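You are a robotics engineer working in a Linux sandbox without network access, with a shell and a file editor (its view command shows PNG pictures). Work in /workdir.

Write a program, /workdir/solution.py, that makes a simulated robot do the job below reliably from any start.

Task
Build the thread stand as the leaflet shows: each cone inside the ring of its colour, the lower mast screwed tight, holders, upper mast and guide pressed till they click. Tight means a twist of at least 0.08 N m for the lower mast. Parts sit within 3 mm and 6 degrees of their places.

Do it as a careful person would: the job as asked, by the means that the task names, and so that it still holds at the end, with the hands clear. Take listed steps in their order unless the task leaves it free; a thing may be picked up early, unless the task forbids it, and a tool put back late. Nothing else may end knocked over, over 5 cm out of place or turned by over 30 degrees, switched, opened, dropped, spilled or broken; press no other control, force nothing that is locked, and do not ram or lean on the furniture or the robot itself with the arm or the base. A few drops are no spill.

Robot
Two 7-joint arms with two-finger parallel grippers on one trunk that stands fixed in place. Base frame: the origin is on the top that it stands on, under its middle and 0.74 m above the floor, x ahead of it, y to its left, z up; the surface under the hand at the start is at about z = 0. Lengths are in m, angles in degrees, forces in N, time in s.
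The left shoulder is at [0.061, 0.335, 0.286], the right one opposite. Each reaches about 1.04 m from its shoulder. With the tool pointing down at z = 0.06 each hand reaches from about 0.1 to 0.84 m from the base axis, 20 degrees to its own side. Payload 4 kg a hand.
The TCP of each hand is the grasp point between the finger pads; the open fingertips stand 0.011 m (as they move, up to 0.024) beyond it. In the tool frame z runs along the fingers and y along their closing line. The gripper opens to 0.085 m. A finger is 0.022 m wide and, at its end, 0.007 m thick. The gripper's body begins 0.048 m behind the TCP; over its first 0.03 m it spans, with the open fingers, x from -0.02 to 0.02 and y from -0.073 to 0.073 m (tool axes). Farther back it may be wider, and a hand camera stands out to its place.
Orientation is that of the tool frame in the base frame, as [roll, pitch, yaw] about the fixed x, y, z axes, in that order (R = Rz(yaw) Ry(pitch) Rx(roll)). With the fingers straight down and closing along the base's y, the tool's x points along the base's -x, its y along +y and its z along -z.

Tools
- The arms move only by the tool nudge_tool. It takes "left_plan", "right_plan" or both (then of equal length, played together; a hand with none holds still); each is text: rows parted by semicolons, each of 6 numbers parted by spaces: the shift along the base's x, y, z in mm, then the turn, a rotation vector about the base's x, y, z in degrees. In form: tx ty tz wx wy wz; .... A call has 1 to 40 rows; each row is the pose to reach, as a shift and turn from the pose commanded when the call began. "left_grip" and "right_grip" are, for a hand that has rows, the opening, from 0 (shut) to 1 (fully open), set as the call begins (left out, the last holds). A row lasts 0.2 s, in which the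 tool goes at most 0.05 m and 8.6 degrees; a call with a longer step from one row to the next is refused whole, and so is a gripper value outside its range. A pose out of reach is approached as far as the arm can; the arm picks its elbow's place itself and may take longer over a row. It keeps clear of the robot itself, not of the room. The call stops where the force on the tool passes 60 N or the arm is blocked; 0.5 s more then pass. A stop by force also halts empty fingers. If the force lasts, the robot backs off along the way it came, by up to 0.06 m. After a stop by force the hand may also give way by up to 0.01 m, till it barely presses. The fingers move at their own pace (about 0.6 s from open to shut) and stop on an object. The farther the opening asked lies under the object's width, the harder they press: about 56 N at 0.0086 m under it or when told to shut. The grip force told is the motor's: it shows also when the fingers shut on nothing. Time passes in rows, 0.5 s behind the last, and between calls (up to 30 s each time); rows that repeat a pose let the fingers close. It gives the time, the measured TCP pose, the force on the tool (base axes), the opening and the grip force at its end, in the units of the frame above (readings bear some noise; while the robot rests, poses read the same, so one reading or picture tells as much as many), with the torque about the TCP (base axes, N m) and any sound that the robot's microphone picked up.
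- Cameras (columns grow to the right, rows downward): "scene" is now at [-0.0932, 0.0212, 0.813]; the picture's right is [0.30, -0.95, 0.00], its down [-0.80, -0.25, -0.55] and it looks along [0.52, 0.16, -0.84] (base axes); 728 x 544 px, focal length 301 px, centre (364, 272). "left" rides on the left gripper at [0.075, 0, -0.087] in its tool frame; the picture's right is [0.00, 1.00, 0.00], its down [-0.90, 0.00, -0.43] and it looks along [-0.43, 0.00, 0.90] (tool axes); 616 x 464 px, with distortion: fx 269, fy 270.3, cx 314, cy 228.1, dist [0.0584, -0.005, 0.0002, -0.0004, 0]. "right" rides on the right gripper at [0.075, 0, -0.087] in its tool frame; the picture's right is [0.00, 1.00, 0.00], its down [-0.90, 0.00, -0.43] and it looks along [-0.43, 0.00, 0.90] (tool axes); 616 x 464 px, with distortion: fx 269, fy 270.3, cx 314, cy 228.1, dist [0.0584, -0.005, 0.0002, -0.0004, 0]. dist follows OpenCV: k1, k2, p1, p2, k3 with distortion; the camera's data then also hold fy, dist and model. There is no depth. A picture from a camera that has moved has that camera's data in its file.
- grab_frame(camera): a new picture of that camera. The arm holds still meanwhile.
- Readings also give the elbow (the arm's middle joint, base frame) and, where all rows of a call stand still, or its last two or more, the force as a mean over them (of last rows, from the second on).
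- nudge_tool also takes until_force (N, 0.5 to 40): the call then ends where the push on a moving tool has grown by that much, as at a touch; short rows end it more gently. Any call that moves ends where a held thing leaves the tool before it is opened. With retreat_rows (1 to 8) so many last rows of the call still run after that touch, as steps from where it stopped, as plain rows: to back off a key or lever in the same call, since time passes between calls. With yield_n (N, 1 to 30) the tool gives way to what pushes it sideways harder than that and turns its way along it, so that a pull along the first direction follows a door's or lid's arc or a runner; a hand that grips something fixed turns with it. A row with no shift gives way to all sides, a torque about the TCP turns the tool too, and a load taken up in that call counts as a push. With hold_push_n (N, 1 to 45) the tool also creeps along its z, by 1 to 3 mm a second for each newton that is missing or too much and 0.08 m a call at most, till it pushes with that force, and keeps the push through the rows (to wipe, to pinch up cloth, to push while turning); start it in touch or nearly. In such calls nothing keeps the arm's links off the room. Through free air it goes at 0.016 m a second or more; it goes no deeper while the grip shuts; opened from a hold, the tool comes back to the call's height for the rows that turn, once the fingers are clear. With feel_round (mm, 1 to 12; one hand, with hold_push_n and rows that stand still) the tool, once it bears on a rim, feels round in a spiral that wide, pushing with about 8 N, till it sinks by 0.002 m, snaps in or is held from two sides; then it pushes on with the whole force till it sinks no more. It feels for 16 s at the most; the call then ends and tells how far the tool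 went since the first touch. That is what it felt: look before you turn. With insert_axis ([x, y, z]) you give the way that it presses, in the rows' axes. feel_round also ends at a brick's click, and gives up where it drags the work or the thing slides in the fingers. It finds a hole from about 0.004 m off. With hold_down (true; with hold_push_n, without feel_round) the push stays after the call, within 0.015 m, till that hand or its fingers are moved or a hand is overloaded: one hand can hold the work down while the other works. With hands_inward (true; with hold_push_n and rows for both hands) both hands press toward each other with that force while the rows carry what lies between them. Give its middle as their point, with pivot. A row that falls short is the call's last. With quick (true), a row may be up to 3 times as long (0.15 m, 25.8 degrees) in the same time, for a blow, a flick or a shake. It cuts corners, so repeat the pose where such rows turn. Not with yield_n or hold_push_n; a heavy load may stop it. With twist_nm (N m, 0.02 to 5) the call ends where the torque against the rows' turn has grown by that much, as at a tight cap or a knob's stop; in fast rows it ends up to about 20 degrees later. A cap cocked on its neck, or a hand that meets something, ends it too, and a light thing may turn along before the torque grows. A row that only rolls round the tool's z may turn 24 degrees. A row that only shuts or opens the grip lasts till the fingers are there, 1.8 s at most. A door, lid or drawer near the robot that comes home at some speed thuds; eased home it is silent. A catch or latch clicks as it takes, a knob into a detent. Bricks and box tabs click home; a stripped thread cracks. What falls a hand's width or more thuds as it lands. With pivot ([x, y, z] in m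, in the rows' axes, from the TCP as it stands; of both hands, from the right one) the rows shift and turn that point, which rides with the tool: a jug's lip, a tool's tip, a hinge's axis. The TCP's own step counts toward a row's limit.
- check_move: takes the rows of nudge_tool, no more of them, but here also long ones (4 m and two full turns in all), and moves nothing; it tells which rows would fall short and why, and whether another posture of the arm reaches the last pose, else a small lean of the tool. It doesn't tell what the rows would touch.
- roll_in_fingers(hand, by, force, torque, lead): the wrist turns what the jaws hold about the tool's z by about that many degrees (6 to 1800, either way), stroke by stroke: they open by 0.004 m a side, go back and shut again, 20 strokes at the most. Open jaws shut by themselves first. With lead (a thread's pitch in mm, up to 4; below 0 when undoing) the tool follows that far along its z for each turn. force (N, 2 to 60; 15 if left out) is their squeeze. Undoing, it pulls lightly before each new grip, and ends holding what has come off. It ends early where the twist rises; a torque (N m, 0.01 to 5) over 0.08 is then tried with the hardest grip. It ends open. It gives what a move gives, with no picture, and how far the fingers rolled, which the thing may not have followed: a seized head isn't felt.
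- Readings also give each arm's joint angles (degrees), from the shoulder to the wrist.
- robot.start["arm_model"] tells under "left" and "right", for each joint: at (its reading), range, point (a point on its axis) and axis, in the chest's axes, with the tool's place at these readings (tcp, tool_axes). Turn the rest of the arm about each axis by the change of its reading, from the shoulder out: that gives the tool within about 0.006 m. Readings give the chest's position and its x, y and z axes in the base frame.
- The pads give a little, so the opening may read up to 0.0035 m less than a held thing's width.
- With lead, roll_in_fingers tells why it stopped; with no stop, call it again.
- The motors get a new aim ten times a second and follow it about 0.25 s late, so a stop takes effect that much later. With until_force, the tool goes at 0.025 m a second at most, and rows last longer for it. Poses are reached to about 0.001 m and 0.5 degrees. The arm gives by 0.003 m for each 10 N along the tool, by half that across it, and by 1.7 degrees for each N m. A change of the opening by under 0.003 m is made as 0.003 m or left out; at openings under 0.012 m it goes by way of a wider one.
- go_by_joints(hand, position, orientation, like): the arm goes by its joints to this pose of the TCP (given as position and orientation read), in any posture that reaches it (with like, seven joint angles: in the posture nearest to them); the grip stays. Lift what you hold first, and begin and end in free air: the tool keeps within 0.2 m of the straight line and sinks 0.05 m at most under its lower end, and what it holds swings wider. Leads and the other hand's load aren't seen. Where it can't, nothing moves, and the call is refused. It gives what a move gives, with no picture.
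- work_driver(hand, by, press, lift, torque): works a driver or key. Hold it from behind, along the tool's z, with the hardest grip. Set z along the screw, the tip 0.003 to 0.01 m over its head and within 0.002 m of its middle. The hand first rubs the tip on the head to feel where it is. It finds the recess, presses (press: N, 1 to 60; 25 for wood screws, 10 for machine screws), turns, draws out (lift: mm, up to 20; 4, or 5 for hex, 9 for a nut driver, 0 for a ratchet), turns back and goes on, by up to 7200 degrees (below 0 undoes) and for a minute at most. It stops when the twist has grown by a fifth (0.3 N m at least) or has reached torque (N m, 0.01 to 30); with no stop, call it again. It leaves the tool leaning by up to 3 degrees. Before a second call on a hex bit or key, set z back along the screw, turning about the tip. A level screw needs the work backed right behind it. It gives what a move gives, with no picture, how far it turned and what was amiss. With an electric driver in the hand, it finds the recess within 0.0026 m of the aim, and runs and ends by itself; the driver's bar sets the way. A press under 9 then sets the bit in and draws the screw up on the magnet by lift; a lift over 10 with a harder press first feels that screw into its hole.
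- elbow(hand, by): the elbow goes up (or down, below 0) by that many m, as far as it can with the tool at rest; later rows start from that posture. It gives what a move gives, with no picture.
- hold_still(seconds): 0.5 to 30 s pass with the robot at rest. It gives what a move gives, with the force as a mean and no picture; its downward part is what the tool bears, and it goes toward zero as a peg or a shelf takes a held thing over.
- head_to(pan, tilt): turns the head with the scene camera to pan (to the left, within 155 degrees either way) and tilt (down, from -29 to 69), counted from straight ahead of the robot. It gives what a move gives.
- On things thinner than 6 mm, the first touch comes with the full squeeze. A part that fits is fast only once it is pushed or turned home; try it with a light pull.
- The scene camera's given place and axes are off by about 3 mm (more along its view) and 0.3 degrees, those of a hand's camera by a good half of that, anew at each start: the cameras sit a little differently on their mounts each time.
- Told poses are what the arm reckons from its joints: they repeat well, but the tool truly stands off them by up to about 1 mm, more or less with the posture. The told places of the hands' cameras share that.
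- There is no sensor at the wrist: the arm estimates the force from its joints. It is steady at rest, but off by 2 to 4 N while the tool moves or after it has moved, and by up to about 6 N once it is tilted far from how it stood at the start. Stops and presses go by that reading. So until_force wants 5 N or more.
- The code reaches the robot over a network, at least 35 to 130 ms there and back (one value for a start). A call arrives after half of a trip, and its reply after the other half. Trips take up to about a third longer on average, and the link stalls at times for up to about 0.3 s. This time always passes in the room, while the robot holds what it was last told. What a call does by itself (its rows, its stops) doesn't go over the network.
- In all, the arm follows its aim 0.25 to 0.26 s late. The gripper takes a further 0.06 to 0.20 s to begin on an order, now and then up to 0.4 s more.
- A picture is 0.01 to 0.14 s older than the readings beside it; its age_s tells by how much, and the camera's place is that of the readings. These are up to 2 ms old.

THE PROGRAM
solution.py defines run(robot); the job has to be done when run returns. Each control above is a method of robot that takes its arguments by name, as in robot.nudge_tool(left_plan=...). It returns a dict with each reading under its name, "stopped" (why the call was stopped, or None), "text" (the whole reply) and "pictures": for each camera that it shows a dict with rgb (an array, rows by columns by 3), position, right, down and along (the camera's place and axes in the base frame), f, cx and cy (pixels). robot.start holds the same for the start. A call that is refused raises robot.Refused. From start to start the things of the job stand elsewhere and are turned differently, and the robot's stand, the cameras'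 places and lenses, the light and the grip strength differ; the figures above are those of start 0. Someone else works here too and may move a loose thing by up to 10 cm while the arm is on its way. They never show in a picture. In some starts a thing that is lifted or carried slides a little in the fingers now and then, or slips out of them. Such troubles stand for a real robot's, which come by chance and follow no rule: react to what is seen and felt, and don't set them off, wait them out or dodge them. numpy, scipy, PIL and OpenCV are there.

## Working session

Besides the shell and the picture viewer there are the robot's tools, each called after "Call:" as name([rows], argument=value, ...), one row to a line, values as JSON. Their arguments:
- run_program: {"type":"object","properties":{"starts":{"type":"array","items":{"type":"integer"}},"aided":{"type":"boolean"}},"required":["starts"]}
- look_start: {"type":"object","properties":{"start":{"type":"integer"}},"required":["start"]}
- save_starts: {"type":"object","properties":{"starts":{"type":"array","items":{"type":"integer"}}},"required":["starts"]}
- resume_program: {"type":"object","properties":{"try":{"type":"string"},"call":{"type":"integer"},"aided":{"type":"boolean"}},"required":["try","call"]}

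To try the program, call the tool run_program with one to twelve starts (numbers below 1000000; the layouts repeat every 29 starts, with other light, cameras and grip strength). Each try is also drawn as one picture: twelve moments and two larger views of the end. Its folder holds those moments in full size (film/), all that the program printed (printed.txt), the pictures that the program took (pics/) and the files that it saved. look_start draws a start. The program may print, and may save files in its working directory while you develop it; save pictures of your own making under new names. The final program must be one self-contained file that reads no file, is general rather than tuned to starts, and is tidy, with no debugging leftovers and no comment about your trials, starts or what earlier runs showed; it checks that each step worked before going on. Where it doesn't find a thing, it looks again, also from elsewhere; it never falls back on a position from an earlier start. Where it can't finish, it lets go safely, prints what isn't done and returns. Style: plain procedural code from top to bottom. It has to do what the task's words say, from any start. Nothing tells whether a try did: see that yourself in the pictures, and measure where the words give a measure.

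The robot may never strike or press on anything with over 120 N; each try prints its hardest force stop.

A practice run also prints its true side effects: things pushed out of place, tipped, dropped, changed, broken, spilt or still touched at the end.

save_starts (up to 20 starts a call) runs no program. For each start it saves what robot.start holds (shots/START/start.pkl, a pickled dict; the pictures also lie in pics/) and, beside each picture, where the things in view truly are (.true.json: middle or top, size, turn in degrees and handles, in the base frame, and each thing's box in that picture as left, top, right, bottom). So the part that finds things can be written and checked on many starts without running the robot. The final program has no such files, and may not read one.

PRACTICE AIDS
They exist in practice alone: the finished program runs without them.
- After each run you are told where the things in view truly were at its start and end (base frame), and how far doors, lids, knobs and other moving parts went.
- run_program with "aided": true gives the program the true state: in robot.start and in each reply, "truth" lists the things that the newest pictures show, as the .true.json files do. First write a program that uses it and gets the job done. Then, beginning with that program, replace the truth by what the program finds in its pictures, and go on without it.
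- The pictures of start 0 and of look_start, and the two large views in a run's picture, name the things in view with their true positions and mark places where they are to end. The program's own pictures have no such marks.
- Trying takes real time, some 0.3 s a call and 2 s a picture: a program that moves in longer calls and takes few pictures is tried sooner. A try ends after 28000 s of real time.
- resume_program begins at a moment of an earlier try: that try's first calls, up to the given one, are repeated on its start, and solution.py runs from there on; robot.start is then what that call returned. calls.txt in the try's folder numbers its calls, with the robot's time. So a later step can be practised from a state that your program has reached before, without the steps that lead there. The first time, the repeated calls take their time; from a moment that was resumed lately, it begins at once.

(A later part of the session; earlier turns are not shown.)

```bash
cd /workdir && cat src/g_job.py
```

```text
# ---------------------------------------------------------------- taking and carrying

# How far under a part's width the jaws are sent.
SQUEEZE = {"cup": 0.004, "holder": 0.01, "cone": 0.006, "lower": 0.01, "upper": 0.01, "guide": 0.01}


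def as_turned(hand, q):
    """The pose with its yaw counted from the hand's present one."""
    return np.r_[q[:3], pose_of(hand)[3] + wrap(q[3] - pose_of(hand)[3]), q[4:]]


def approach(hand, poses, way_of, width=None, skip=(), load=None):
    """Travels to the outer end of the way of the best pose that can be got to; returns that pose, or None."""
    for q in [*poses[:3], *poses[3::3]]:
        if travel(hand, way_of(q)[-1], width, skip, load, then=[q]):
            return as_turned(hand, q)
        S["shunned"].append((hand, q))
    return None


def regrip_pose(thing, was, q):
    """The grip q, planned for the thing as it was thought to be, on the thing as now known."""
    if upright(thing) or tilt_of(thing) > 150:
        yaws = q[3] + wrap(np.concatenate(grip_yaws(thing)) - q[3])
        return grip_poses(thing, [yaws[abs(yaws - q[3]).argmin()] if thing["kind"] in ("holder", "guide") else q[3]], q[4])[0]
    station = (q[:3] + pad_reach(was, q[4]) * frame(q)[:, 2] - was["foot"]) @ was["axis"]
    yaw = q[3] + wrap(bearing(thing["axis"]) - bearing(was["axis"]))
    return grip_poses(thing, [yaw], q[4], station - grip_of(thing)[0], q[5])[0]


def held_thing(p, axes):
    """The held thing as it stands with the tool at p."""
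    held = S["held"]
    axis = axes @ held["axis"]
    return {**held["thing"], "foot": p + axes @ held["foot"], "axis": axis, "yaw": yaw_of(axis, axes @ held["mark"])}


def holds(hand):
    return opening(hand) > S["held"]["width"] - SQUEEZE[S["held"]["kind"]] + 0.0015


def check_hold(hand):
    if not holds(hand):
        raise Trouble("the %s is not between the fingers" % S["held"]["kind"])


def see_hold(view):
    """Finds whether the held thing has slid down in the fingers."""
    (p, axes), down = view["tool"], freedoms_of((-UP, 0.001))
    expected = held_thing(p, axes)
    slid = refine(slide(expected, [view], down, np.arange(-2.0, 16)[:, None]), [view], down)
    if edge_match(slid, view)[0] > max(edge_match(expected, view)[0] + 0.15, 0.3) and expected["foot"][2] - slid["foot"][2] > 0.002:
        S["held"]["foot"] = axes.T @ (slid["foot"] - p) * [1, 0, 1]


def take(hand, thing, poses):
    """Grips a thing, and lifts it unless it is threaded on its seat. False if another grip is called for."""
    width = grip_of(thing)[2]
    use(hand, thing["foot"])
    q = approach(hand, poses, lambda q: way_out(q, thing), width + PLAY)
    if q is None:
        return False
    views, was, planned = [snap(hand)], dict(thing), q
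    check_unmoved(views + [snap("scene")], skip=[thing])
    if not locate(thing, views, 0.008):
        raise Trouble("the %s is no longer where it was" % thing["kind"])
    for other in S["things"]:
        if other is not thing and other["kind"] != "base" and "entry" not in other and np.linalg.norm(other["foot"] - q[:3]) < 0.13:
            locate(other, views, 0.004)
    q = regrip_pose(thing, was, planned)
    if slack(hand, way_out(q, thing), width + PLAY, itself(thing)).min() < -0.0015:
        S["shunned"].append((hand, planned))
        return False
    reply = follow(hand, way_out(q, thing)[[4, 2]], step=0.012)
    if not reply["stopped"]:
        views.append(snap(hand))
        if not locate(thing, views, 0.003):
            follow(hand, way_out(q, thing)[[4]], step=0.012)
            raise Trouble("the %s is no longer where it was" % thing["kind"])
        q = regrip_pose(thing, was, planned)
        reply = follow(hand, way_out(q, thing)[[2, 0]], step=0.004, until_force=8)
    if reply["stopped"] and pose_of(hand)[2] > q[2] + 0.002:
        follow(hand, way_out(q, thing)[[2, 4]], step=0.012)
        S["shunned"].append((hand, q))
        raise Trouble("the fingers met something beside the %s" % thing["kind"])
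    set_opening(hand, width - SQUEEZE[thing["kind"]])
    S["held"] = {**in_hand(thing, *measured(hand)), "hand": hand, "thing": thing}
    if abs(opening(hand) - width) > 0.0065 or not holds(hand):
        let_go(hand, way_out(q, thing)[[2, 4]])
        S["shunned"].append((hand, q))
        raise Trouble("the fingers did not shut on the %s as they should" % thing["kind"])
    if not thing.get("threaded"):
        follow(hand, way_out(q, thing)[[2, 4]], step=0.012)
        thing.pop("on", None)
        thing.pop("place", None)
        check_hold(hand)
        see_hold(snap(hand))
    return True


def let_go(hand, way):
    """Takes the load off the arm, opens the fingers and withdraws them along this way."""
    if abs(S["reading"][hand + "_force"][2]) > 5:
        follow(hand, [pose_of(hand)], step=0.004)
    set_opening(hand, max(opening(hand), S["held"]["width"]) + PLAY)
    S["held"] = None
    follow(hand, [as_turned(hand, q) for q in way], step=0.012)


def carry(hand, goal):
    """Brings the held thing over the goal; returns the pose that would put it there."""
    held = S["held"]
    poses = placings(hand, held, goal, [held["thing"]])[0]
    q = approach(hand, poses, lambda q: way_off(q, goal), None, [held["thing"]], load_balls(held))
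    check_hold(hand)
    if q is None:
        raise Trouble("the %s hand finds no way to carry the %s" % (hand, held["kind"]))
    return q


def aim_at(hand, goal, q):
    """The pose nearest to q that brings the held thing, as it now lies in the fingers, to the goal."""
    poses = set_poses(S["held"], goal, [q[3]])
    return as_turned(hand, poses[abs(wrap(poses[:, 3] - q[3])).argmin()])


def spot_is_bare(view, goal):
    """Whether the table is bare where the held thing is to stand, as far as that thing lets it be seen."""
    probes = middle_of(goal) * [1, 1, 0] + lattice(*[np.linspace(-0.03, 0.03, 7)] * 2, [0.0])
    sight = probes[:, None] + np.linspace(0, 1, 50)[:, None] * (view["position"] - probes)[:, None]
    rods = [rod for thing in S["things"] if thing is not S["held"]["thing"] for rod in rods_of(thing)]
    at = pixels(view, probes[rod_gap(sight, rods + rods_of(held_thing(*view["tool"]))).min(1) > 0.005]).T
    ground = view["open"] * (1 - view["class"]["table"] - view["class"]["mat"])
    return at.size == 0 or (sample(ground, *at) > 0.6).sum() < 8


def shun_spot(point):
    S["ground"][tuple(slice(max(n - 4, 0), n + 5) for n in ((point - GRID_LOW) / CELL).astype(int)[:2])] = 0


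def set_down(hand, goal):
    """Stands or lays the held thing on the table."""
    thing = S["held"]["thing"]
    q = carry(hand, goal)
    view = snap(hand)
    see_hold(view)
    if not spot_is_bare(view, goal):
        shun_spot(goal["foot"])
        raise Trouble("something is where the %s was to go" % thing["kind"])
    q = aim_at(hand, goal, q)
    follow(hand, [*way_off(q, goal)[[4, 2]], raised(q, 0.014)], step=0.012)
    borne = follow(hand, [raised(q, -0.014)], step=0.002, until_force=6)["stopped"]
    check_hold(hand)
    if not borne:
        follow(hand, way_off(q, goal)[[2, 4]], step=0.012)
        shun_spot(goal["foot"])
        raise Trouble("nothing bears the %s where it was to go" % thing["kind"])
    placed = held_thing(*measured(hand))
    thing.update(foot=np.r_[placed["foot"][:2], goal["foot"][2]], axis=goal["axis"], yaw=placed["yaw"], askew=False)
    let_go(hand, way_off(pose_of(hand), goal)[[2, 4]])
    if not locate(thing, [snap(hand)]) and upright(thing) and abs(q[4]) < 20:
        raise Trouble("the %s does not stand where it was put" % thing["kind"])


def put_away(hand):
    """Frees the hand by setting its load on a bare spot."""
    held, here = S["held"], measured(hand)[0]
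    thing = held["thing"]
    spots = sorted(free_spots(thing, room_for(thing))[:10], key=lambda spot: np.linalg.norm(spot - here))
    goals = [stood_up(thing, spot) for spot in spots]
    if thing["kind"] in LYING_SLOPE:
        goals += [laid_down(thing, spot, direction) for spot in free_spots(thing, 0.06) for direction in range(0, 360, 45)]
    for goal in goals:
        if len(placings(hand, held, goal, [thing])[0]):
            return set_down(hand, goal)
    raise Trouble("there is no room to put the %s down" % thing["kind"])


# ---------------------------------------------------------------- fitting parts to the stand

CLICKING = ("holder", "upper", "guide")


def sink(hand, q):
    """Lowers the hand toward q till it bears; returns how far above q it then stands."""
    follow(hand, [raised(q, -0.004)], step=0.003, until_force=8)
    return pose_of(hand)[2] - q[2]


def thread_on(hand, kind, k):
    """Lowers the held part onto its spindle or peg; returns the pose that has it at its seat."""
    seat = seat_for(kind, k)
    q = carry(hand, seat)
    for _ in range(4):
        view = snap(hand)
        see_hold(view)
        if not locate_stand(view, [held_thing(*view["tool"])]):
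            raise Trouble("the base is no longer where it was")
        was, seat = seat, seat_for(kind, k)
        q = aim_at(hand, seat, q)
        room = slack(hand, way_off(q, seat), S["held"]["width"], [S["held"]["thing"], *seat["on"]]).min()
        if np.linalg.norm(seat["foot"] - was["foot"]) > 0.01 or room < -0.003:
            q = carry(hand, seat)
            continue
        if abs(q[4]) > (5 if kind == "lower" else 16):
            break
        follow(hand, [way_off(q, seat)[-1], raised(q, seat["entry"] + 0.014)], step=0.008)
        above = sink(hand, q)
        check_hold(hand)
        if seat["entry"] - 0.004 < above < seat["entry"] + 0.005 or kind == "cone" and above > 0.004:
            stay(hand, hold_push_n=10, feel_round=4, insert_axis=[0, 0, -1])
            S["aim"][hand] = measured(hand)
            q[:2] = pose_of(hand)[:2]
            above = sink(hand, q)
            check_hold(hand)
        if above < (0.01 if kind == "cone" else seat["entry"] - 0.004):
            return np.r_[pose_of(hand)[:2], q[2:]]
        follow(hand, [way_off(q, seat)[-1]], step=0.008)
        check_hold(hand)
    raise Trouble("the %s does not go onto its seat" % kind)


def press(hand, q, clicks):
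    """Presses down on the part that has its seat at q, harder and harder till it clicks."""
    follow(hand, [raised(q, -0.005)], step=0.003, until_force=35)
    aim, last = np.r_[q[:2], S["aim"][hand][0][2], q[3:]], False
    while not last and aim[2] > q[2] - 0.04 and S["reading"][hand + "_force"][2] < 53:
        last = S["sounds"].count("snap") >= clicks
        aim = raised(aim, -np.clip((56 - S["reading"][hand + "_force"][2]) / 3300, 0.001, 0.002 if last else 0.004))
        last |= bool(nudge(hand, [aim] * 3)["stopped"])
    return S["sounds"].count("snap") >= clicks


def screw_tight(hand):
    """Turns the lower mast in till the twist rises to well over what counts as tight."""
    S["held"] = None
    for _ in range(8):
        reply = command("roll_in_fingers", hand, by=480, force=25, torque=0.15, lead=1.25)
        if "twist" in str(reply["stopped"]):
            return
    raise Trouble("the lower mast does not get tight")


def fit(hand, k):
    """Fits the held part to the stand and checks that it sits; if it does not, it counts as loose again."""
    thing = S["held"]["thing"]
    kind, S["sounds"], clicked = thing["kind"], "", False
    if thing.get("threaded"):
        q = raised(pose_of(hand), SEAT[kind][0] - thing["foot"][2])
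    else:
        q = thread_on(hand, kind, k)
    if kind == "lower":
        screw_tight(hand)
        set_opening(hand, GRIP[kind][2] + PLAY)
        follow(hand, [raised(pose_of(hand), 0.06)], step=0.012)
    else:
        if kind in CLICKING:
            clicked = press(hand, q, 1 + (kind == "guide" and ("upper", 0) in S["unclicked"]))
        let_go(hand, [raised(pose_of(hand), 0.06)])
    S["things"] = [other for other in S["things"] if other is not thing]
    view = snap(hand)
    locate_stand(view, [seat_of(S["base"], kind, k)])
    part = part_on_seat(sort_of(kind, k), k, [view])
    if part["likeness"] < 0.2 and edge_match(part, view, part["on"])[0] < 0.45:
        raise Trouble("the %s is not to be seen on its seat" % kind)
    if clicked:
        S["unclicked"] = [step for step in S["unclicked"] if step[0] == "holder" or kind != "guide"]
        count_built(kind, k)
    elif is_home(part) and (kind not in CLICKING or thing.get("threaded")):
        S["unclicked"] += [(kind, k)] * (kind in CLICKING)
        count_built(kind, k)
    elif thing.get("threaded"):
        raise Trouble("the %s does not go home" % kind)
    else:
        S["things"].append(part)


def count_built(kind, k):
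    S["built"].append((kind, k))
    S["things"].append(seat_of(S["base"], kind, k))


# ---------------------------------------------------------------- the job

STEPS = (("lower", 1), ("cup", 3), ("holder", 3), ("cone", 3), ("upper", 1), ("guide", 1))
# For one part: how many moves, and how many of them gone wrong, before it is given up.
MOST_MOVES, MOST_TROUBLES = 30, 7


def left_to_do():
    return [(kind, k) for kind, count in STEPS for k in range(count) if (kind, k) not in S["built"]]


def plan_next():
    """The best next move among the parts of the leaflet's present step: (thing, place, hand, poses, goal)."""
    kind = left_to_do()[0][0]
    pairs = [(thing, k) for step, k in left_to_do() for thing in S["things"]
             if step == kind and "entry" not in thing and same_sort(thing, sort_of(kind, k))]
    if not pairs:
        raise Trouble("no %s is to be seen" % kind)
    for thing, k in pairs:
        for hand, _, poses, _ in grips(thing, FIT_LEANS[:1], itself(thing))[:1] if thing.get("threaded") else ():
            return thing, thing["place"], hand, poses, seat_for(kind, thing["place"])
    moves = [(direct_move(thing, seat_for(kind, k)), thing, k) for thing, k in pairs]
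    moves = sorted([move for move in moves if move[0]], key=lambda move: -move[0][0])
    if moves and moves[0][0][0] > 0.003:
        return moves[0][1], moves[0][2], *moves[0][0][1:]
    thing, k = moves[0][1:] if moves else pairs[0]
    move = next_move(thing, seat_for(kind, k))
    if not move or move[0] < 0.002:
        clearing = clearing_move(thing)
        if clearing and (not move or clearing[1][0] > move[0] + 0.001):
            return clearing[0], k, *clearing[1][1:]
    if not move and not thing.get("looked round"):
        thing["looked round"] = True
        map_room(look_round(middle_of(thing), 0.2, 6) + look_closely([thing]), anew=False)
        return plan_next()
    if not move:
        raise Trouble("no grip leaves room to move the %s" % kind)
    return thing, k, *move[1:]


def take_stock():
    """Looks at everything afresh, and counts as fitted what needs no more than to sit where it does."""
    survey(left_to_do())
    for part in [thing for thing in S["things"] if "on" in thing and not thing["threaded"] and is_home(thing)]:
        S["things"] = [other for other in S["things"] if other is not part]
        count_built(part["kind"], part["place"])


def make_next_move():
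    thing, k, hand, poses, goal = plan_next()
    if not take(hand, thing, poses):
        return
    if "entry" in goal:
        fit(hand, k)
    else:
        set_down(hand, goal)


def free_hands():
    """After a mishap, puts down what is held: on a bare spot if it can, else on what is under it."""
    for tries_left in range(5, -1, -1):
        if not S["held"] or not holds(S["held"]["hand"]):
            break
        hand = S["held"]["hand"]
        try:
            if tries_left:
                put_away(hand)
            else:
                here = pose_of(hand)
                follow(hand, [raised(here, -here[2])], step=0.004, until_force=6)
                let_go(hand, [here])
        except (Trouble, S["robot"].Refused) as trouble:
            print("Trouble:", trouble)
    S["held"] = None


def run(robot):
    cv2.setNumThreads(1)
    S.clear()
    S.update({"robot": robot, "reading": dict(robot.start), "parked": dict.fromkeys(HANDS, False), "things": [], "built": [],
              "held": None, "sounds": "", "shunned": [], "doubted": [], "leaflets": [], "stood": [], "unclicked": [],
              "mount": {camera: np.zeros(6) for camera in CAMERAS}, "table colours": {camera: [] for camera in CAMERAS}})
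    S["aim"] = {hand: measured(hand) for hand in HANDS}
    S["room"] = np.broadcast_to(GRID_LOW[2] + CELL * np.arange(GRID_SHAPE[2]) - TALLEST, GRID_SHAPE).copy()
    read_arm_model(robot.start)
    moves, troubles, surveyed = [], [], False
    while left_to_do() and moves.count(len(S["built"])) < MOST_MOVES and troubles.count(len(S["built"])) < MOST_TROUBLES:
        moves.append(len(S["built"]))
        try:
            if surveyed:
                make_next_move()
            else:
                take_stock()
                surveyed = True
        except (Trouble, robot.Refused, ValueError, IndexError) as trouble:
            print("Trouble:", trouble)
            troubles.append(len(S["built"]))
            surveyed = False
            free_hands()
    for hand in HANDS:
        try:
            park(hand)
        except (Trouble, robot.Refused) as trouble:
            print("Trouble:", trouble)
    if S["unclicked"]:
        print("Pressed down, but no click was heard:", S["unclicked"])
    print("Not done: %s" % left_to_do() if left_to_do() else "The stand is built.")
```

```bash
cd /workdir && cat src/f_survey.py src/d4_fallen.py
```

```text
# ---------------------------------------------------------------- looking about

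CAMERA_AT = np.array([0.075, 0.0, -0.087])
CAMERA_VIEW = unit([-0.21, 0.0, 0.98])
HIGH_VIEWS, CLOSE_VIEWS = (0.33, 0.37), (0.14, 0.18, 0.23, 0.28, 0.33)
WORK_CENTRE = np.array([0.35, 0.0, 0.0])


def view_poses(hand, point, heights, facing=None):
    """Poses that have the point in the middle of the camera's free view, the best first."""
    yaw, lean, height = (a.ravel() for a in np.meshgrid(np.arange(0.0, 360, 15), [-32.0, -22, -12, -2, 8, 18, 28], heights))
    q = np.column_stack([0 * yaw, 0 * yaw, height, yaw, lean, 0 * yaw])
    camera, sight = frame(q) @ CAMERA_AT, frame(q) @ CAMERA_VIEW
    q[:, :2] = (point - camera + sight * ((height + camera[:, 2] - point[2]) / sight[:, 2])[:, None])[:, :2]
    cost = abs(lean + 12) / 20 + abs(posture(hand, q)[2]) / 150 + 10 * (height - heights[0])
    if facing is not None:
        cost += abs(wrap(yaw - facing, 180)) / 40
    good = np.minimum(slack(hand, q, FULL_OPENING), 0.002 * roll_spare(hand, q)) > 0.012
    good &= np.sign(S["arm"][hand]["shoulder"][1]) * bearing(q[:, :3] - S["arm"][hand]["shoulder"]) > -90
    order = [k for k in np.argsort(cost) if good[k]]
    return q[order], cost[order]


def look_over(points, facings, heights):
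    """Takes a picture over each point, with the hand that stands best for it."""
    plans = {hand: [] for hand in HANDS}
    for point, facing in zip(points, facings):
        options = {hand: view_poses(hand, point, heights, facing) for hand in HANDS}
        options = {hand: option for hand, option in options.items() if len(option[0])}
        if options:
            hand = min(options, key=lambda h: options[h][1][0] + 0.5 * np.linalg.norm(point - S["arm"][h]["shoulder"]))
            plans[hand].append(options[hand][0])
    views = []
    for hand in sorted(HANDS, key=lambda h: S["parked"][h]):
        side = 1 if hand == "left" else -1
        for poses in sorted(plans[hand], key=lambda q: -side * bearing(q[0, :3] - S["arm"][hand]["shoulder"])):
            use(hand, poses[0, :3])
            if any(travel(hand, q, FULL_OPENING) for q in poses[:12:3]):
                views.append(snap(hand))
    return views


def look_both_ways(point):
    """Each hand that reaches over the point takes two pictures of it, half a turn apart."""
    views = []
    for hand in sorted(HANDS, key=lambda h: S["parked"][h]):
        poses, cost = view_poses(hand, point, HIGH_VIEWS)
        if len(poses):
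            use(hand, point)
            pairs = cost[:, None] + cost - abs(wrap(poses[:, None, 3] - poses[:, 3])) / 20
            views += [snap(hand) for k in np.unravel_index(pairs.argmin(), pairs.shape) if travel(hand, poses[k], FULL_OPENING)]
    return views


def look_round(centre, radius, count, heights=HIGH_VIEWS):
    angles = bearing(centre) + (np.arange(count) + 0.5) * 360 / count
    return look_over([centre + radius * heading(angle) for angle in angles], angles, heights)


def look_closely(things):
    """Takes close pictures of each thing from four sides."""
    sides = [(middle_of(thing), bearing(middle_of(thing) if upright(thing) else thing["axis"]) + turn)
             for thing in things for turn in (45, 135, 225, 315)]
    return look_over([point + 0.05 * heading(side) for point, side in sides], [side for _, side in sides], CLOSE_VIEWS)


def look_for_base():
    """Finds the base with the head's camera, turning the head if need be; returns the pictures."""
    pan, tilt = S["robot"].start["head pan, tilt"]
    views = []
    for turn in (0, 35, -35):
        if abs(S["reading"]["head pan, tilt"][0] - pan - turn) > 2:
            command("head_to", pan=pan + turn, tilt=tilt)
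        views.append(snap("scene"))
        base = find_base(views, WORK_CENTRE, 0.6)
        if base:
            break
    else:
        views += look_round(WORK_CENTRE, 0.25, 6)
        base = find_base(views, WORK_CENTRE, 0.6)
    if not base:
        raise Trouble("the base is not to be seen")
    S["base"] = base
    return views


def is_plain(thing, earlier):
    """Whether a thing that was found needs no closer look: it shows well, and stands on the table where it stood."""
    stayed = not earlier or any(same_sort(thing, was) and np.linalg.norm(thing["foot"] - was["foot"]) < 0.01 for was in earlier)
    return thing["likeness"] > 0.5 and (thing["kind"] == "block" or stayed and tilt_of(thing) < TRUE_TO and not floor_under(thing["foot"]))


def survey(steps):
    """Finds the base and the loose parts for these steps, and maps what else stands about."""
    wanted = [{"kind": "block"}] + [sort_of(*step) for step in steps]
    kind, places = steps[0][0], [k for kind, k in steps if kind == steps[0][0]]
    earlier = [thing for thing in S["things"] if "place" not in thing and thing["kind"] != "base"]
    for hand in HANDS:
        park(hand)
    views = look_for_base()
    centre = S["base"]["foot"]
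    views += (look_over([centre], [bearing(centre)], HIGH_VIEWS) if S["stood"] else look_both_ways(centre)) + look_round(centre, 0.33, 6)
    S["base"] = find_base(views, centre, 0.15) or S["base"]
    if not S["stood"]:
        calibrate(views)
    inspected, known, fallen, rings = [], [], [], [(0.18, 5), (0.52, 10)]
    for rounds_left in range(6, -1, -1):
        stand = [S["base"]] + built_parts(S["base"])
        S["things"] = list(stand)
        seated = [part_on_seat(sort_of(kind, j), k, views_on(seat_for(kind, k), views)[0][:3] or views[:1])
                  for k in places for j in (places if kind == "cone" else [k])]
        found, doubts = find_things(views, wanted, known, seated + fallen + [tried(thing, views) for thing in earlier])
        S["things"] += found
        map_room(views, anew=True)
        known = [thing for thing in found if is_plain(thing, earlier)]
        S["stood"] = S["stood"] or [thing["foot"] for thing in stand + known + S["leaflets"]]
        missing = sorts_among([sort for sort in less(wanted, found) if sort["kind"] != "block"])
        unsure = []
        spots, doubts = ([thing for thing in things if may_be_there(thing)][:2] for things in (strange_spots(views) if missing else [], doubts))
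        for thing in [thing for thing in found if not is_plain(thing, earlier)] + spots + doubts:
            if rounds_left and all(np.linalg.norm((middle_of(thing) - point)[:2]) > 0.035 for point in inspected):
                inspected.append(middle_of(thing))
                unsure.append(thing)
        if unsure:
            views += look_closely(unsure)
            for thing in unsure:
                for sort in missing if thing["kind"] == "spot" else [sort for sort in sorts_among(wanted[1:]) if same_sort(sort, thing)]:
                    fallen.append(find_fallen(sort, middle_of(thing), views_on(thing, views)[0][:4], stand + known))
        elif rings and missing and rounds_left:
            views += look_round(centre, *rings.pop(0))
        else:
            break


def locate(thing, views, reach=0.006, others=()):
    """Fits a known thing anew to fresh pictures; False if they don't bear it out."""
    others = [other for other in S["things"] if other is not thing and other["kind"] != "block"] + list(others)
    fitted = fit_on_table(thing, views, others, reach, 0.002 if "on" in thing else 0.0001)
    match, points = edge_match(fitted, views[-1], others)
    if match < 0.33 or points < 25:
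        return False
    thing.update(fitted)
    return True


def locate_stand(view, others=()):
    """Fits the base anew to a picture and moves the parts on it along; False if it isn't seen."""
    base = S["base"]
    hiding = built_parts(base) + list(others)
    fitted = fit_on_table(base, [view], hiding, 0.004)
    if edge_match(fitted, view, hiding)[0] < 0.45:
        fitted = find_base([view], base["foot"], 0.15)
    if fitted:
        base.update(fitted)
        for part in S["things"]:
            if "entry" in part:
                part.update(seat_of(base, part["kind"], part["place"]))
    return bool(fitted)


def in_plain_sight(thing, view):
    """Whether the view's line of sight to a thing passes clear of the leaflets and the arms."""
    sight = view["position"] + np.linspace(0.1, 1, 40)[:, None] * (middle_of(thing) - view["position"])
    rods = [rod for hand in HANDS if hand != view["camera"] for rod in arm_rods(hand)] + fixed_rods()[:2]
    return min(rod_gap(sight, rods).min() - 0.02, leaflet_gap(sight).min()) > 0


def check_unmoved(views, skip=()):
    """Raises Trouble if a picture shows bare table where a thing should be; once for each place."""
    for thing in S["things"]:
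        doubted = any(np.linalg.norm(thing["foot"] - point) < 0.005 for point in S["doubted"])
        if doubted or thing["kind"] in ("base", "block", "lower") or "entry" in thing or any(thing is other for other in skip):
            continue
        for view in views:
            bare = body_share(thing, view, view["bare"] * view["class"]["lit"])
            if bare > 0.55 and edge_match(thing, view)[0] < 0.25 and in_plain_sight(thing, view):
                S["doubted"].append(thing["foot"])
                raise Trouble("the %s is no longer where it was" % thing["kind"])


# ---------------------------------------------------------------- finding a part that has fallen or leans

VOXEL, SEARCH_REACH, PART_REACH = 0.0025, 14, 29


def unexplained(view, things):
    """The pixels of a view in which neither these things nor the base's markings account for an edge."""
    known, base, round_about = np.zeros(view["open"].shape, np.uint8), S["base"], heading(np.arange(0, 360, 10))
    fill_rods(known, view, rods_of(base)[:1], 0.003)
    fill_hull(known, view, base["foot"] + BASE_TOP * UP + (BASE_RADIUS - 0.004) * round_about, 0)
    for k in range(3):
        fill_hull(known, view, spindle(base, k) + (RING_OUTER + 0.002) * round_about)
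        fill_hull(known, view, spindle(base, k) + (RING_INNER - 0.003) * round_about, 0)
    fill_rods(known, view, rods_of(base)[1:] + [rod for thing in things if thing is not base for rod in rods_of(thing)], 0.002)
    return view["open"] * (1 - cv2.dilate(known, disk(1)))


def strange_spots(views):
    """Where the views agree on edges that nothing known accounts for, the plainest near the last loss first."""
    grid = plan_grid(S["base"]["foot"], 0.6)
    views = [{**view, "new": unexplained(view, S["things"]), "class": {"edge": ramp(np.linalg.norm(view["edges"], axis=-1), 0.4, 0.8)}}
             for view in views]
    score = np.max([cv2.GaussianBlur(layer(views, grid, level, ["edge"], "new", 0.7)["edge"], (0, 0), 6) for level in (0.01, 0.03, 0.06)], 0)
    score -= 0.5 * np.linalg.norm((grid - S.get("held last at", S["base"]["foot"]))[..., :2], axis=-1)
    spots = [grid[cell].astype(float) for cell in peaks(score, 40, 0.04)]
    return [{"kind": "spot", "foot": spot + 0.02 * UP, "axis": UP} for spot in spots]


def may_be_there(thing):
    """Whether a part could have come to rest where this one is thought to be."""
    middle = middle_of(thing)[None]
    return (leaflet_gap(middle * [1, 1, 0])[0] > 0.005 and rod_gap(middle, fixed_rods())[0] > 0.012 and beyond_table(middle)[0] < 0.15
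            and middle[0, 2] < (0.2 if floor_under(middle[0], 0.02) else 0.07))


def clearance(points, things):
    return np.minimum(rod_gap(points, [rod for thing in things if thing["kind"] != "block" for rod in rods_of(thing)], 0.01), points[..., 2])


def edge_volumes(views, centre, others):
    """For each view and eight directions in it, how strong an unexplained edge shows at each voxel round a point:
    from 150 for none to 250, and 0 inside the table or a known thing."""
    side = VOXEL * np.arange(-SEARCH_REACH - PART_REACH, SEARCH_REACH + PART_REACH + 1, dtype=np.float32)
    voxels, volumes = lattice(side, side, side) + centre.astype(np.float32), []
    free = clearance(voxels, others) > -0.003
    for view in views:
        (u, v, _), new = project(view, voxels), unexplained(view, others)
        volumes.append([])
        for angle in range(0, 360, 45):
            response = np.maximum(view["edges"] @ np.float32(heading(angle)[:2]), 0) ** 2 * new
            response = np.maximum(cv2.GaussianBlur(cv2.dilate(response, disk(1)), (0, 0), 1.5), 0.25 * (1 - new))
            volumes[-1].append((free * (175 + 100 * sample(response - 0.25, u, v))).astype(np.uint8).reshape([len(side)] * 3))
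    return volumes


def attitudes(sort, centre):
    """The part with its middle at a point, turned every way in which it could be found there."""
    count = 700 if length_of(sort["kind"]) > 0.05 else 300
    heights = 1 - (2 * np.arange(count) + 1) / count
    axes = np.sqrt(1 - heights ** 2)[:, None] * heading(137.5 * np.arange(count)) + heights[:, None] * UP
    yaws = {"holder": (0, 20, 40), "guide": range(0, 120, 12)}.get(sort["kind"], (0,))
    return [{**sort, "foot": centre - axis * length_of(sort["kind"]) / 2, "axis": axis, "yaw": float(yaw)} for axis in axes for yaw in yaws]


def edge_tally(thing, views, others):
    """How many more of the thing's edges the views bear out than chance would; less if it is sunk in something."""
    rims = np.vstack([circle(radius, height, 0.01)[0] for radius, height in PROFILE[thing["kind"]]])
    sunk = -clearance(thing["foot"] + rims @ axes_of(thing).T, others).min()
    matches, counts = np.array([edge_match(thing, view, others) for view in views]).T
    return (matches - 0.35 - 40 * max(sunk - 0.002, 0)) @ counts


def fit_freely(thing, views, others):
    """Fits a part that may lean any way."""
    x, y, z = axes_of(thing).T
    freedoms = freedoms_of((x, 0.002), (y, 0.002), (z, 0.002), (x, 4), (y, 4), *[(z, 6)] * (thing["kind"] in ("holder", "guide")))
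    thing = slide(thing, views, freedoms, lattice(*[np.linspace(-1, 1, 3)] * len(freedoms)), others)
    return refine(refine(thing, views, freedoms, others), views, freedoms, others)


def find_fallen(sort, spot, views, others):
    """The likeliest place of a part that rests anyhow within a few centimetres of a spot."""
    centre, size = np.r_[spot[:2], max(spot[2], VOXEL * SEARCH_REACH)], 2 * SEARCH_REACH + 1
    volumes, trials = edge_volumes(views, centre, others), []
    for thing in attitudes(sort, centre):
        total = np.zeros([size] * 3, np.float32)
        for view, volume in zip(views, volumes):
            points, _, normals = outline(thing, view)
            keep = slice(None, None, len(points) // 70 + 1)
            cells = np.round((points[keep] - centre) / VOXEL).astype(int) + PART_REACH
            ways = np.round(2 * bearing(normals[keep]) / 45).astype(int) % 8
            found = np.zeros([size] * 3, np.uint16)
            for way, (i, j, k) in zip(ways, cells):
                found += volume[way][i:i + size, j:j + size, k:k + size]
            total += (found - np.float32(175 * len(cells))) / np.sqrt(len(cells) + 1)
        step = VOXEL * (np.array(np.unravel_index(total.argmax(), total.shape)) - SEARCH_REACH)
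        trials.append((total.max(), {**thing, "foot": thing["foot"] + step}))
    picked = []
    for _, thing in sorted(trials, key=lambda trial: -trial[0]):
        if len(picked) < 16 and sum(thing["axis"] @ other["axis"] > 0.94 for other in picked) < 4:
            picked.append(thing)
    for count in (3, 1):
        picked += [fit_freely(thing, views, others) for thing in picked]
        picked = sorted(picked, key=lambda thing: -edge_tally(thing, views, others))[:count]
    thing = {**picked[0], "likeness": likeness(picked[0], views, 3, others) - 0.03}
    return {**thing, "askew": True} if tilt_of(thing) > TRUE_TO else {**thing, "axis": UP}
```

```bash
cd /workdir && cat src/dev_log.py src/dev_drop.py && cat t_rand.py t_plan.py t_route.py
```

```text
import resource,time,traceback,pickle,builtins
_L=open('log.txt','w');_T={'truth':[]}
_NAMES={'cup':'cone cup','holder':'cone holder','lower':'lower mast','upper':'upper mast','guide':'thread guide','cone':'thread cone','base':'stand base','block':'peg block'}
def log(*a):
    _L.write('%4.0f #%d '%(S['reading']['time_s'],_T.get('n',0))+' '.join(str(x) for x in a)+'\n');_L.flush()
def print(*a):
    if isinstance(a[-1],(ValueError,IndexError)): log('CAUGHT',traceback.format_exc())
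    log('PRINT',*a);builtins.print('%.0f'%S['reading']['time_s'],*a)
def _mm(v,n=0): return '['+' '.join('%.*f'%(n,1000*x) for x in v)+']'
def _q(q): return _mm(q[:3])+'('+' '.join('%.0f'%x for x in q[3:])+')'
def _err(t):
    c=[x for x in _T['truth'] if (t.get('colour','')+' '+_NAMES[t['kind']]).strip() in x['name'] and 'size' in x]
    if not c: return '-'
    m=middle_of(t)
    if t['kind']=='guide': c=[{**x,'centre':np.array(x['centre'])-0.015*heading(x['yaw']-90)} for x in c]
    x=min(c,key=lambda x:np.linalg.norm(m-x['centre']));d=m-x['centre']
    yaw={'base':wrap(t['yaw']-x['yaw']+90),'guide':wrap(t['yaw']-x['yaw']+90,120),'holder':wrap(t['yaw']-x['yaw'],60)}.get(t['kind'])
    return 'e'+_mm(d[:2] if t['kind'] in('base','block') else d,1)+(' y%.0f'%yaw if yaw is not None else '')+(' tilt %.0f/%.0f'%(np.degrees(np.arccos(min(t['axis'][2],1))),x['tilt']) if x['tilt'] or t['axis'][2]<0.9997 else '')
class _Robot:
    def __init__(s,r): s.r=r;s.start=r.start;s.Refused=r.Refused
    def __getattr__(s,name):
        def call(**k):
            try: rep=getattr(s.r,name)(**k)
            except s.Refused as e:
                log('REFUSED',name,str(e)[:200]);raise
            finally: _T['n']=_T.get('n',0)+1
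            if name=='grab_frame': _T['truth']=rep.get('truth',[]);_T['pics']=_T.get('pics',-1)+1
            st=rep.get('stopped')
            if rep.get('heard') or st and 'force on the tool changed' not in st or name=='roll_in_fingers': log('   *',name,str(st)[:150],rep.get('heard') or '',rep.get('fingers rolled') or '')
            return rep
        return call
def _wrap(name,after,before=None):
    f=globals()[name]
    def g(*a,**k):
        b=before(*a,**k) if before else None
        t0=time.process_time();r=f(*a,**k);_T['cpu']=time.process_time()-t0
        try: after(r,b,*a,**k)
        except Exception: log('logfail',name,traceback.format_exc()[-200:])
        return r
    globals()[name]=g
def _survey(r,b,wanted):
    log('SURVEY cpu %.0f'%_T['cpu'],'MB',resource.getrusage(0).ru_maxrss//1024,len(S['things'])-1-len(S['built']),'of',len(wanted)+1,'leaflets',len(S['leaflets']),[(t['kind'],round(t['likeness'],2),_mm(t['foot']),'' if upright(t) else 'lying') for t in S['things'] if t.get('likeness',1)<0.55 or not upright(t)])
    _T['w']=_T.get('w',0)+1
    pickle.dump({k:(S[k].astype(np.float16) if k=='room' else S[k]) for k in('things','room','ground','mount','leaflets','built')},open('world%d.pkl'%_T['w'],'wb'))
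_wrap('survey',_survey)
_wrap('look_closely',lambda r,b,things:log('  close looks',[(t['kind'],round(t.get('likeness',0),2),_mm(t['foot'])) for t in things],len(r)))
_wrap('travel',lambda r,b,hand,*a,**k:(S['reading'][hand+'_joint angles'][5]<8 or abs(S['reading'][hand+'_joint angles'][4])>130) and log('  WRIST',hand,r,S['reading'][hand+'_joint angles'],_q(pose_of(hand))))
_wrap('plan_next',lambda r,b:log('PLAN',r[0]['kind'],r[1],r[2],_q(r[3][0]),'seat' if 'entry' in r[4] else _mm(r[4]['foot'])+('' if upright(r[4]) else 'lying'),'cpu %.0f'%_T['cpu'] if _T['cpu']>3 else ''))
def _loc(r,b,t,views,reach=0.006,*a,**k):
    if reach!=0.004: log('  locate',t['kind'],r,'%.2f'%edge_match(t,views[-1])[0],'d'+_mm(t['foot']-b,1),_err(t))
_wrap('locate',_loc,lambda t,*a,**k:t['foot'].copy())
def _hold(r,b,view):
    t=held_thing(*view['tool']);h=S['held']
    log('  hold %.2f'%edge_match(t,view)[0],'w%.1f'%(1000*opening(h['hand'])),'F%.0f'%S['reading'][h['hand']+'_finger_force'],'d'+_mm((h['foot']-b['foot'])[::2],1),'%.1f'%np.degrees(np.cross(b['axis'],h['axis'])[1]),_err(t))
def _prehold(v):
    _T.setdefault('holds',[]).append({'pic':_T['pics'],'held':{k:(dict(x) if k=='thing' else x) for k,x in S['held'].items()},'tool':v['tool'],'width':opening(v['camera']),'mount':dict(S['mount']),'truth':_err(held_thing(*v['tool']))})
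    _T['holds'][-1]['held']['thing'].pop('on',0)
    pickle.dump(_T['holds'],open('holds.pkl','wb'));return dict(S['held'])
_wrap('see_hold',_hold,_prehold)
_wrap('locate_stand',lambda r,b,view,others=():log('  stand',r,'%.2f'%edge_match(S['base'],view,built_parts(S['base'])+list(others))[0],'d'+_mm((S['base']['foot']-b[0])[:2],1),'%.1f'%wrap(S['base']['yaw']-b[1]),_err(S['base'])),lambda *a:(S['base']['foot'].copy(),S['base']['yaw']))
_wrap('sink',lambda r,b,hand,q:log('  sink %.1f'%(1000*r),'off',_mm((pose_of(hand)-q)[:2],1),'lean %.1f'%q[4]))
_wrap('press',lambda r,b,hand,q,*a,**k:log('  press %.1f'%(1000*(pose_of(hand)[2]-q[2])),S['sounds'],'F%.0f'%S['reading'][hand+'_force'][2]))
_wrap('part_on_seat',lambda r,b,sort,k,views:(len(views)==1 or r['likeness']>0.3) and log('  SEATED',r['kind'],k,'%.2f h%.1f t%.0f'%(r['likeness'],1000*(r['foot'][2]-SEAT[r['kind']][0]),np.degrees(np.arccos(min(1,r['axis'][2])))),is_home(r),'truth',_err(seat_of(S['base'],r['kind'],k))))
_run=run
def run(robot):
    try: _run(_Robot(robot))
    except Exception:
        log('CRASH',traceback.format_exc());raise


MOST_TROUBLES=4
_D={'rng':np.random.default_rng(int(time.time()*1e3)%2**31),'carry':False,'dropped':[]}
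_carry,_follow=carry,follow
def carry(hand,goal):
    kind=S['held']['kind']
    _D['carry']=('entry' in goal) and kind in DROP_KINDS and len(S['built']) not in _D['dropped'] and _D['rng'].random()<0.75
    try: return _carry(hand,goal)
    finally: _D['carry']=False
def follow(hand,points,width=None,step=0.04,**o):
    if not _D['carry']: return _follow(hand,points,width,step,**o)
    _D['carry']=False;_D['dropped'].append(len(S['built']))
    here=pose_of(hand);here[3]=points[0][3]+wrap(here[3]-points[0][3])
    path=subdivide([here]+list(points),step,7.4)[1:]
    n=max(1,int(len(path)*_D['rng'].uniform(0.3,0.95)))
    _follow(hand,list(path[:n]));held=S['held'];f=held_thing(*measured(hand))['foot']
    nudge(hand,np.vstack([path[n:n+3],path[[min(n+2,len(path)-1)]*3]]),held['width']+0.008)
    command('hold_still',seconds=2);set_opening(hand,held['width']-SQUEEZE[held['kind']])
    log('DROP',held['kind'],_mm(f),'from base %.0f'%(1000*np.linalg.norm((f-S['base']['foot'])[:2])))
    _D['last']=held['thing']
    return {'stopped':'dropped on purpose'}
DROP_KINDS=('lower','cup','holder','cone','upper','guide')
_seen={}
_snap=snap
def snap(camera):
    v=_snap(camera)
    for x in _T['truth']:
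        if 'size' in x: _seen[x.get('id',x['name'])]=x
    _D.setdefault('truths',[]).append((_T['pics'],[x for x in _T['truth'] if 'size' in x],S['reading'].get(camera+'_gripper_width')))
    return v
_sv=survey
def survey(steps):
    k=len(_D.get('truths',[]));_sv(steps)
    allt=[x for _,l,_ in _D['truths'][k:] for x in l if any(n in x['name'] for n in _NAMES.values()) and 'base' not in x['name'] and 'block' not in x['name']]
    uniq=[]
    for x in allt[::-1]:
        if not any(x['name']==y['name'] and np.linalg.norm(np.array(x['centre'])-y['centre'])<0.004 for y in uniq): uniq.append(x)
    missed=[]
    for x in uniq:
        c=np.array(x['centre'])
        if 'guide' in x['name'] and x['tilt']<5: c=c-0.015*heading(x['yaw']-90)
        m=[t for t in S['things'] if _NAMES[t['kind']] in x['name'] and np.linalg.norm(middle_of(t)-c)<(0.02 if 'guide' in x['name'] else 0.006) and abs(np.degrees(np.arccos(np.clip(t['axis'][2],-1,1)))-x['tilt'])<10]
        if x['tilt']>3 and 'lower' not in x['name'] or not m:
            log('   TRUTH',x['name'],_mm(x['centre']),'tilt %.0f'%x['tilt'],'from base %.0f'%(1000*np.linalg.norm((c-S['base']['foot'])[:2])),'found' if m else 'MISSED')
        if not m: missed.append({'kind':'patch','foot':c,'axis':UP})
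    if missed and not _D.get('extra',0)>=len(S['built'])+1:
        _D['extra']=len(S['built'])+1;look_closely(missed[:2])
    pickle.dump(_D['truths'],open('truths.pkl','wb'));log('   pics',_D['truths'][k][0],_D['truths'][-1][0],'world',_T['w'])
from t_route import *
def world(n):
    reset(n);S.update(pickle.load(open('tmp/world_%d.pkl'%n,'rb')));S["base"]=S["things"][0];S["stood"]=[t["foot"] for t in S["things"]+S["leaflets"]]
    for h in HANDS: put(h,parking_pose(h))
def trial(seed):
    rng=np.random.default_rng(seed);n=[0,1,2,4,6,7,11,20,21,22,24,27][seed%12];world(n)
    steps=[s for s in left_to_do()];i=rng.choice([0,4,5,6,7,8,9,10]);
    for kind,k in steps[:i]:
        th=[t for t in S['things'] if 'entry' not in t and same_sort(t,sort_of(kind,k))][0]
        S['things']=[t for t in S['things'] if t is not th];count_built(kind,k)
    kind,k=steps[i];th=[t for t in S['things'] if 'entry' not in t and same_sort(t,sort_of(kind,k))][0]
    others=[r for t in S['things'] if t is not th for r in rods_of(t)]+fixed_rods()
    for _ in range(500):
        u=rng.uniform()**1.5;c=(middle_of(th)*(1-u)+u*seat_for(kind,k)['foot']+rng.normal(0,0.04,3))*[1,1,0]
        l=laid_down(th,c,rng.uniform(0,360));l['foot']=l['foot']+floor_under(c)*UP
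        h=np.linspace(0.004,length_of(kind)-0.004,8);line=l['foot']+h[:,None]*l['axis']
        if (np.minimum(rod_gap(line,others),leaflet_gap(line))-radius_at(kind,h)).min()>-0.002: break
    th.update(l);t0=time.time();seat=seat_for(kind,k)
    m=next_move(th,seat);cl=None if m else clearing_move(th)
    return seed,n,kind,'base' if floor_under(c) else '',('%.0f'%(m[0]*1000) if m else 'clear' if cl else 'NONE'),round(time.time()-t0)
if __name__=='__main__':
    R=[trial(s) for s in range(int(sys.argv[1]),int(sys.argv[2]))]
    print(len(R),'clear',sum(r[4]=='clear' for r in R),'cpu',sum(r[5] for r in R),[r for r in R if r[4]=='NONE'])
exec(open('dev.py').read())
def load_world(n):
    reset(n);S.update(pickle.load(open('tmp/world_%d.pkl'%n,'rb')));S["base"]=S["things"][0];S["stood"]=[t["foot"] for t in S["things"]+S["leaflets"]]
def look_round(*a): print('   (look round)',end='');return []
def look_closely(*a): return []
def map_room(*a,**k): pass
def sim(n):
    load_world(n);out=[]
    for _ in range(30):
        if not left_to_do(): break
        t0=time.time()
        try: thing,k,hand,poses,goal=plan_next()
        except Trouble as e:
            out.append('FAIL %s %.0fs'%(e,time.time()-t0));kind,k=left_to_do()[0];S['built'].append((kind,k))
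            if 'no grip' in str(e):
                th=[t for t in S['things'] if same_sort(t,sort_of(kind,k)) and 'entry' not in t][0];S['things']=[t for t in S['things'] if t is not th]
            S['things'].append(seat_of(S['base'],kind,k));continue
        q=poses[0];held=in_hand(thing,q[:3],frame(q));pl,w=placings(hand,held,goal,[thing])
        g=rated(hand,way_out(poses[:1],thing),held['width'],[thing],load_balls(held))[1][0]
        dt=time.time()-t0
        if 'entry' not in goal or abs(q[4])>5 or min(g,w[0])<0.004: out.append('%s%s %s %+d%s>%+d %.0f/%.0f%s'%(thing['kind'],'' if 'entry' in goal else '~' if upright(goal) else '_',hand[0],q[4],'t%d'%q[5] if q[5] else '',pl[0,4],g*1000,w[0]*1000,' %.0fs'%dt if dt>4 else ''))
        if 'entry' in goal:
            S['things']=[t for t in S['things'] if t is not thing]+[seat_of(S['base'],thing['kind'],k)];S['built'].append((thing['kind'],k))
        else: thing.update(foot=goal['foot'],axis=goal['axis'],yaw=bearing(frame(pl[0])@held['mark']))
    print(n,'; '.join(out),flush=True)
if __name__=='__main__':
    for n in sys.argv[1:]: sim(int(n))
from dev import *
def put(hand,q):
    S['reading'][hand+'_position']=q[:3];S['reading'][hand+'_orientation']=Rotation.from_matrix(frame(q)).as_euler('xyz',degrees=True)
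    e,w,r,sp=posture(hand,q);S['reading'][hand+'_elbow']=e;S['reading'][hand+'_joint angles']=[0]*6+[r*S['arm'][hand]['roll sign']]
def load(run,w,start):
    reset(start);W=pickle.load(open(f'runs/{run}/world{w}.pkl','rb'));W['room']=W['room'].astype(np.float32);S.update(W);S['base']=S['things'][0];S['stood']=[t['foot'] for t in S['things']+S['leaflets']]
    for h in HANDS: put(h,parking_pose(h))
def case(run,w,start,hi,goalxy,lying):
    load(run,w,start);H=pickle.load(open(f'runs/{run}/holds.pkl','rb'))[hi];held=H['held'];hand=held['hand']
    thing=[t for t in S['things'] if t['kind']==held['kind']][0];held['thing']=thing
    p,axes=H['tool'];S['reading'][hand+'_position']=p;S['reading'][hand+'_orientation']=Rotation.from_matrix(axes).as_euler('xyz',degrees=True);put(hand,pose_of(hand))
    return hand,held,thing
if __name__=='__main__':
    for run,w,start,hi,xy,lying in [('014_start0',1,0,0,(0.431,0.400),1),('016_start8',2,8,0,(0.44,0.53),0)]:
        hand,held,thing=case(run,w,start,hi,xy,lying)
        here=pose_of(hand);L=load_balls(held)
        print(run,hand,here,'roll',posture(hand,here)[2:],'slack',slack(hand,here,0.015,[thing],L,True))
        goals=[l for l in lying_places(thing) if np.linalg.norm(l['foot'][:2]-xy)<0.002] if lying else [{**thing,'foot':np.r_[xy,0],'axis':UP}]
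        for goal in goals:
            poses=placings(hand,held,goal,[thing])[0]
            for q in poses[:2]:
                g=way_off(q,goal)[-1];print(' goal',g,posture(hand,g)[2:],slack(hand,g,0.015,[thing],L,True))
                res=[(path_slack(hand,pts,0.015,[thing],L),pts) for pts in routes(hand,here,g)]
                best=max(res,key=lambda r:r[0]);print('  best',best[0],len(res),sum(r[0]==-1 for r in res))
                path=subdivide(best[1],0.02,10);room=slack(hand,path,0.015,[thing],L,True);print((room*1000).round());print(posture(hand,path)[3].round())
```

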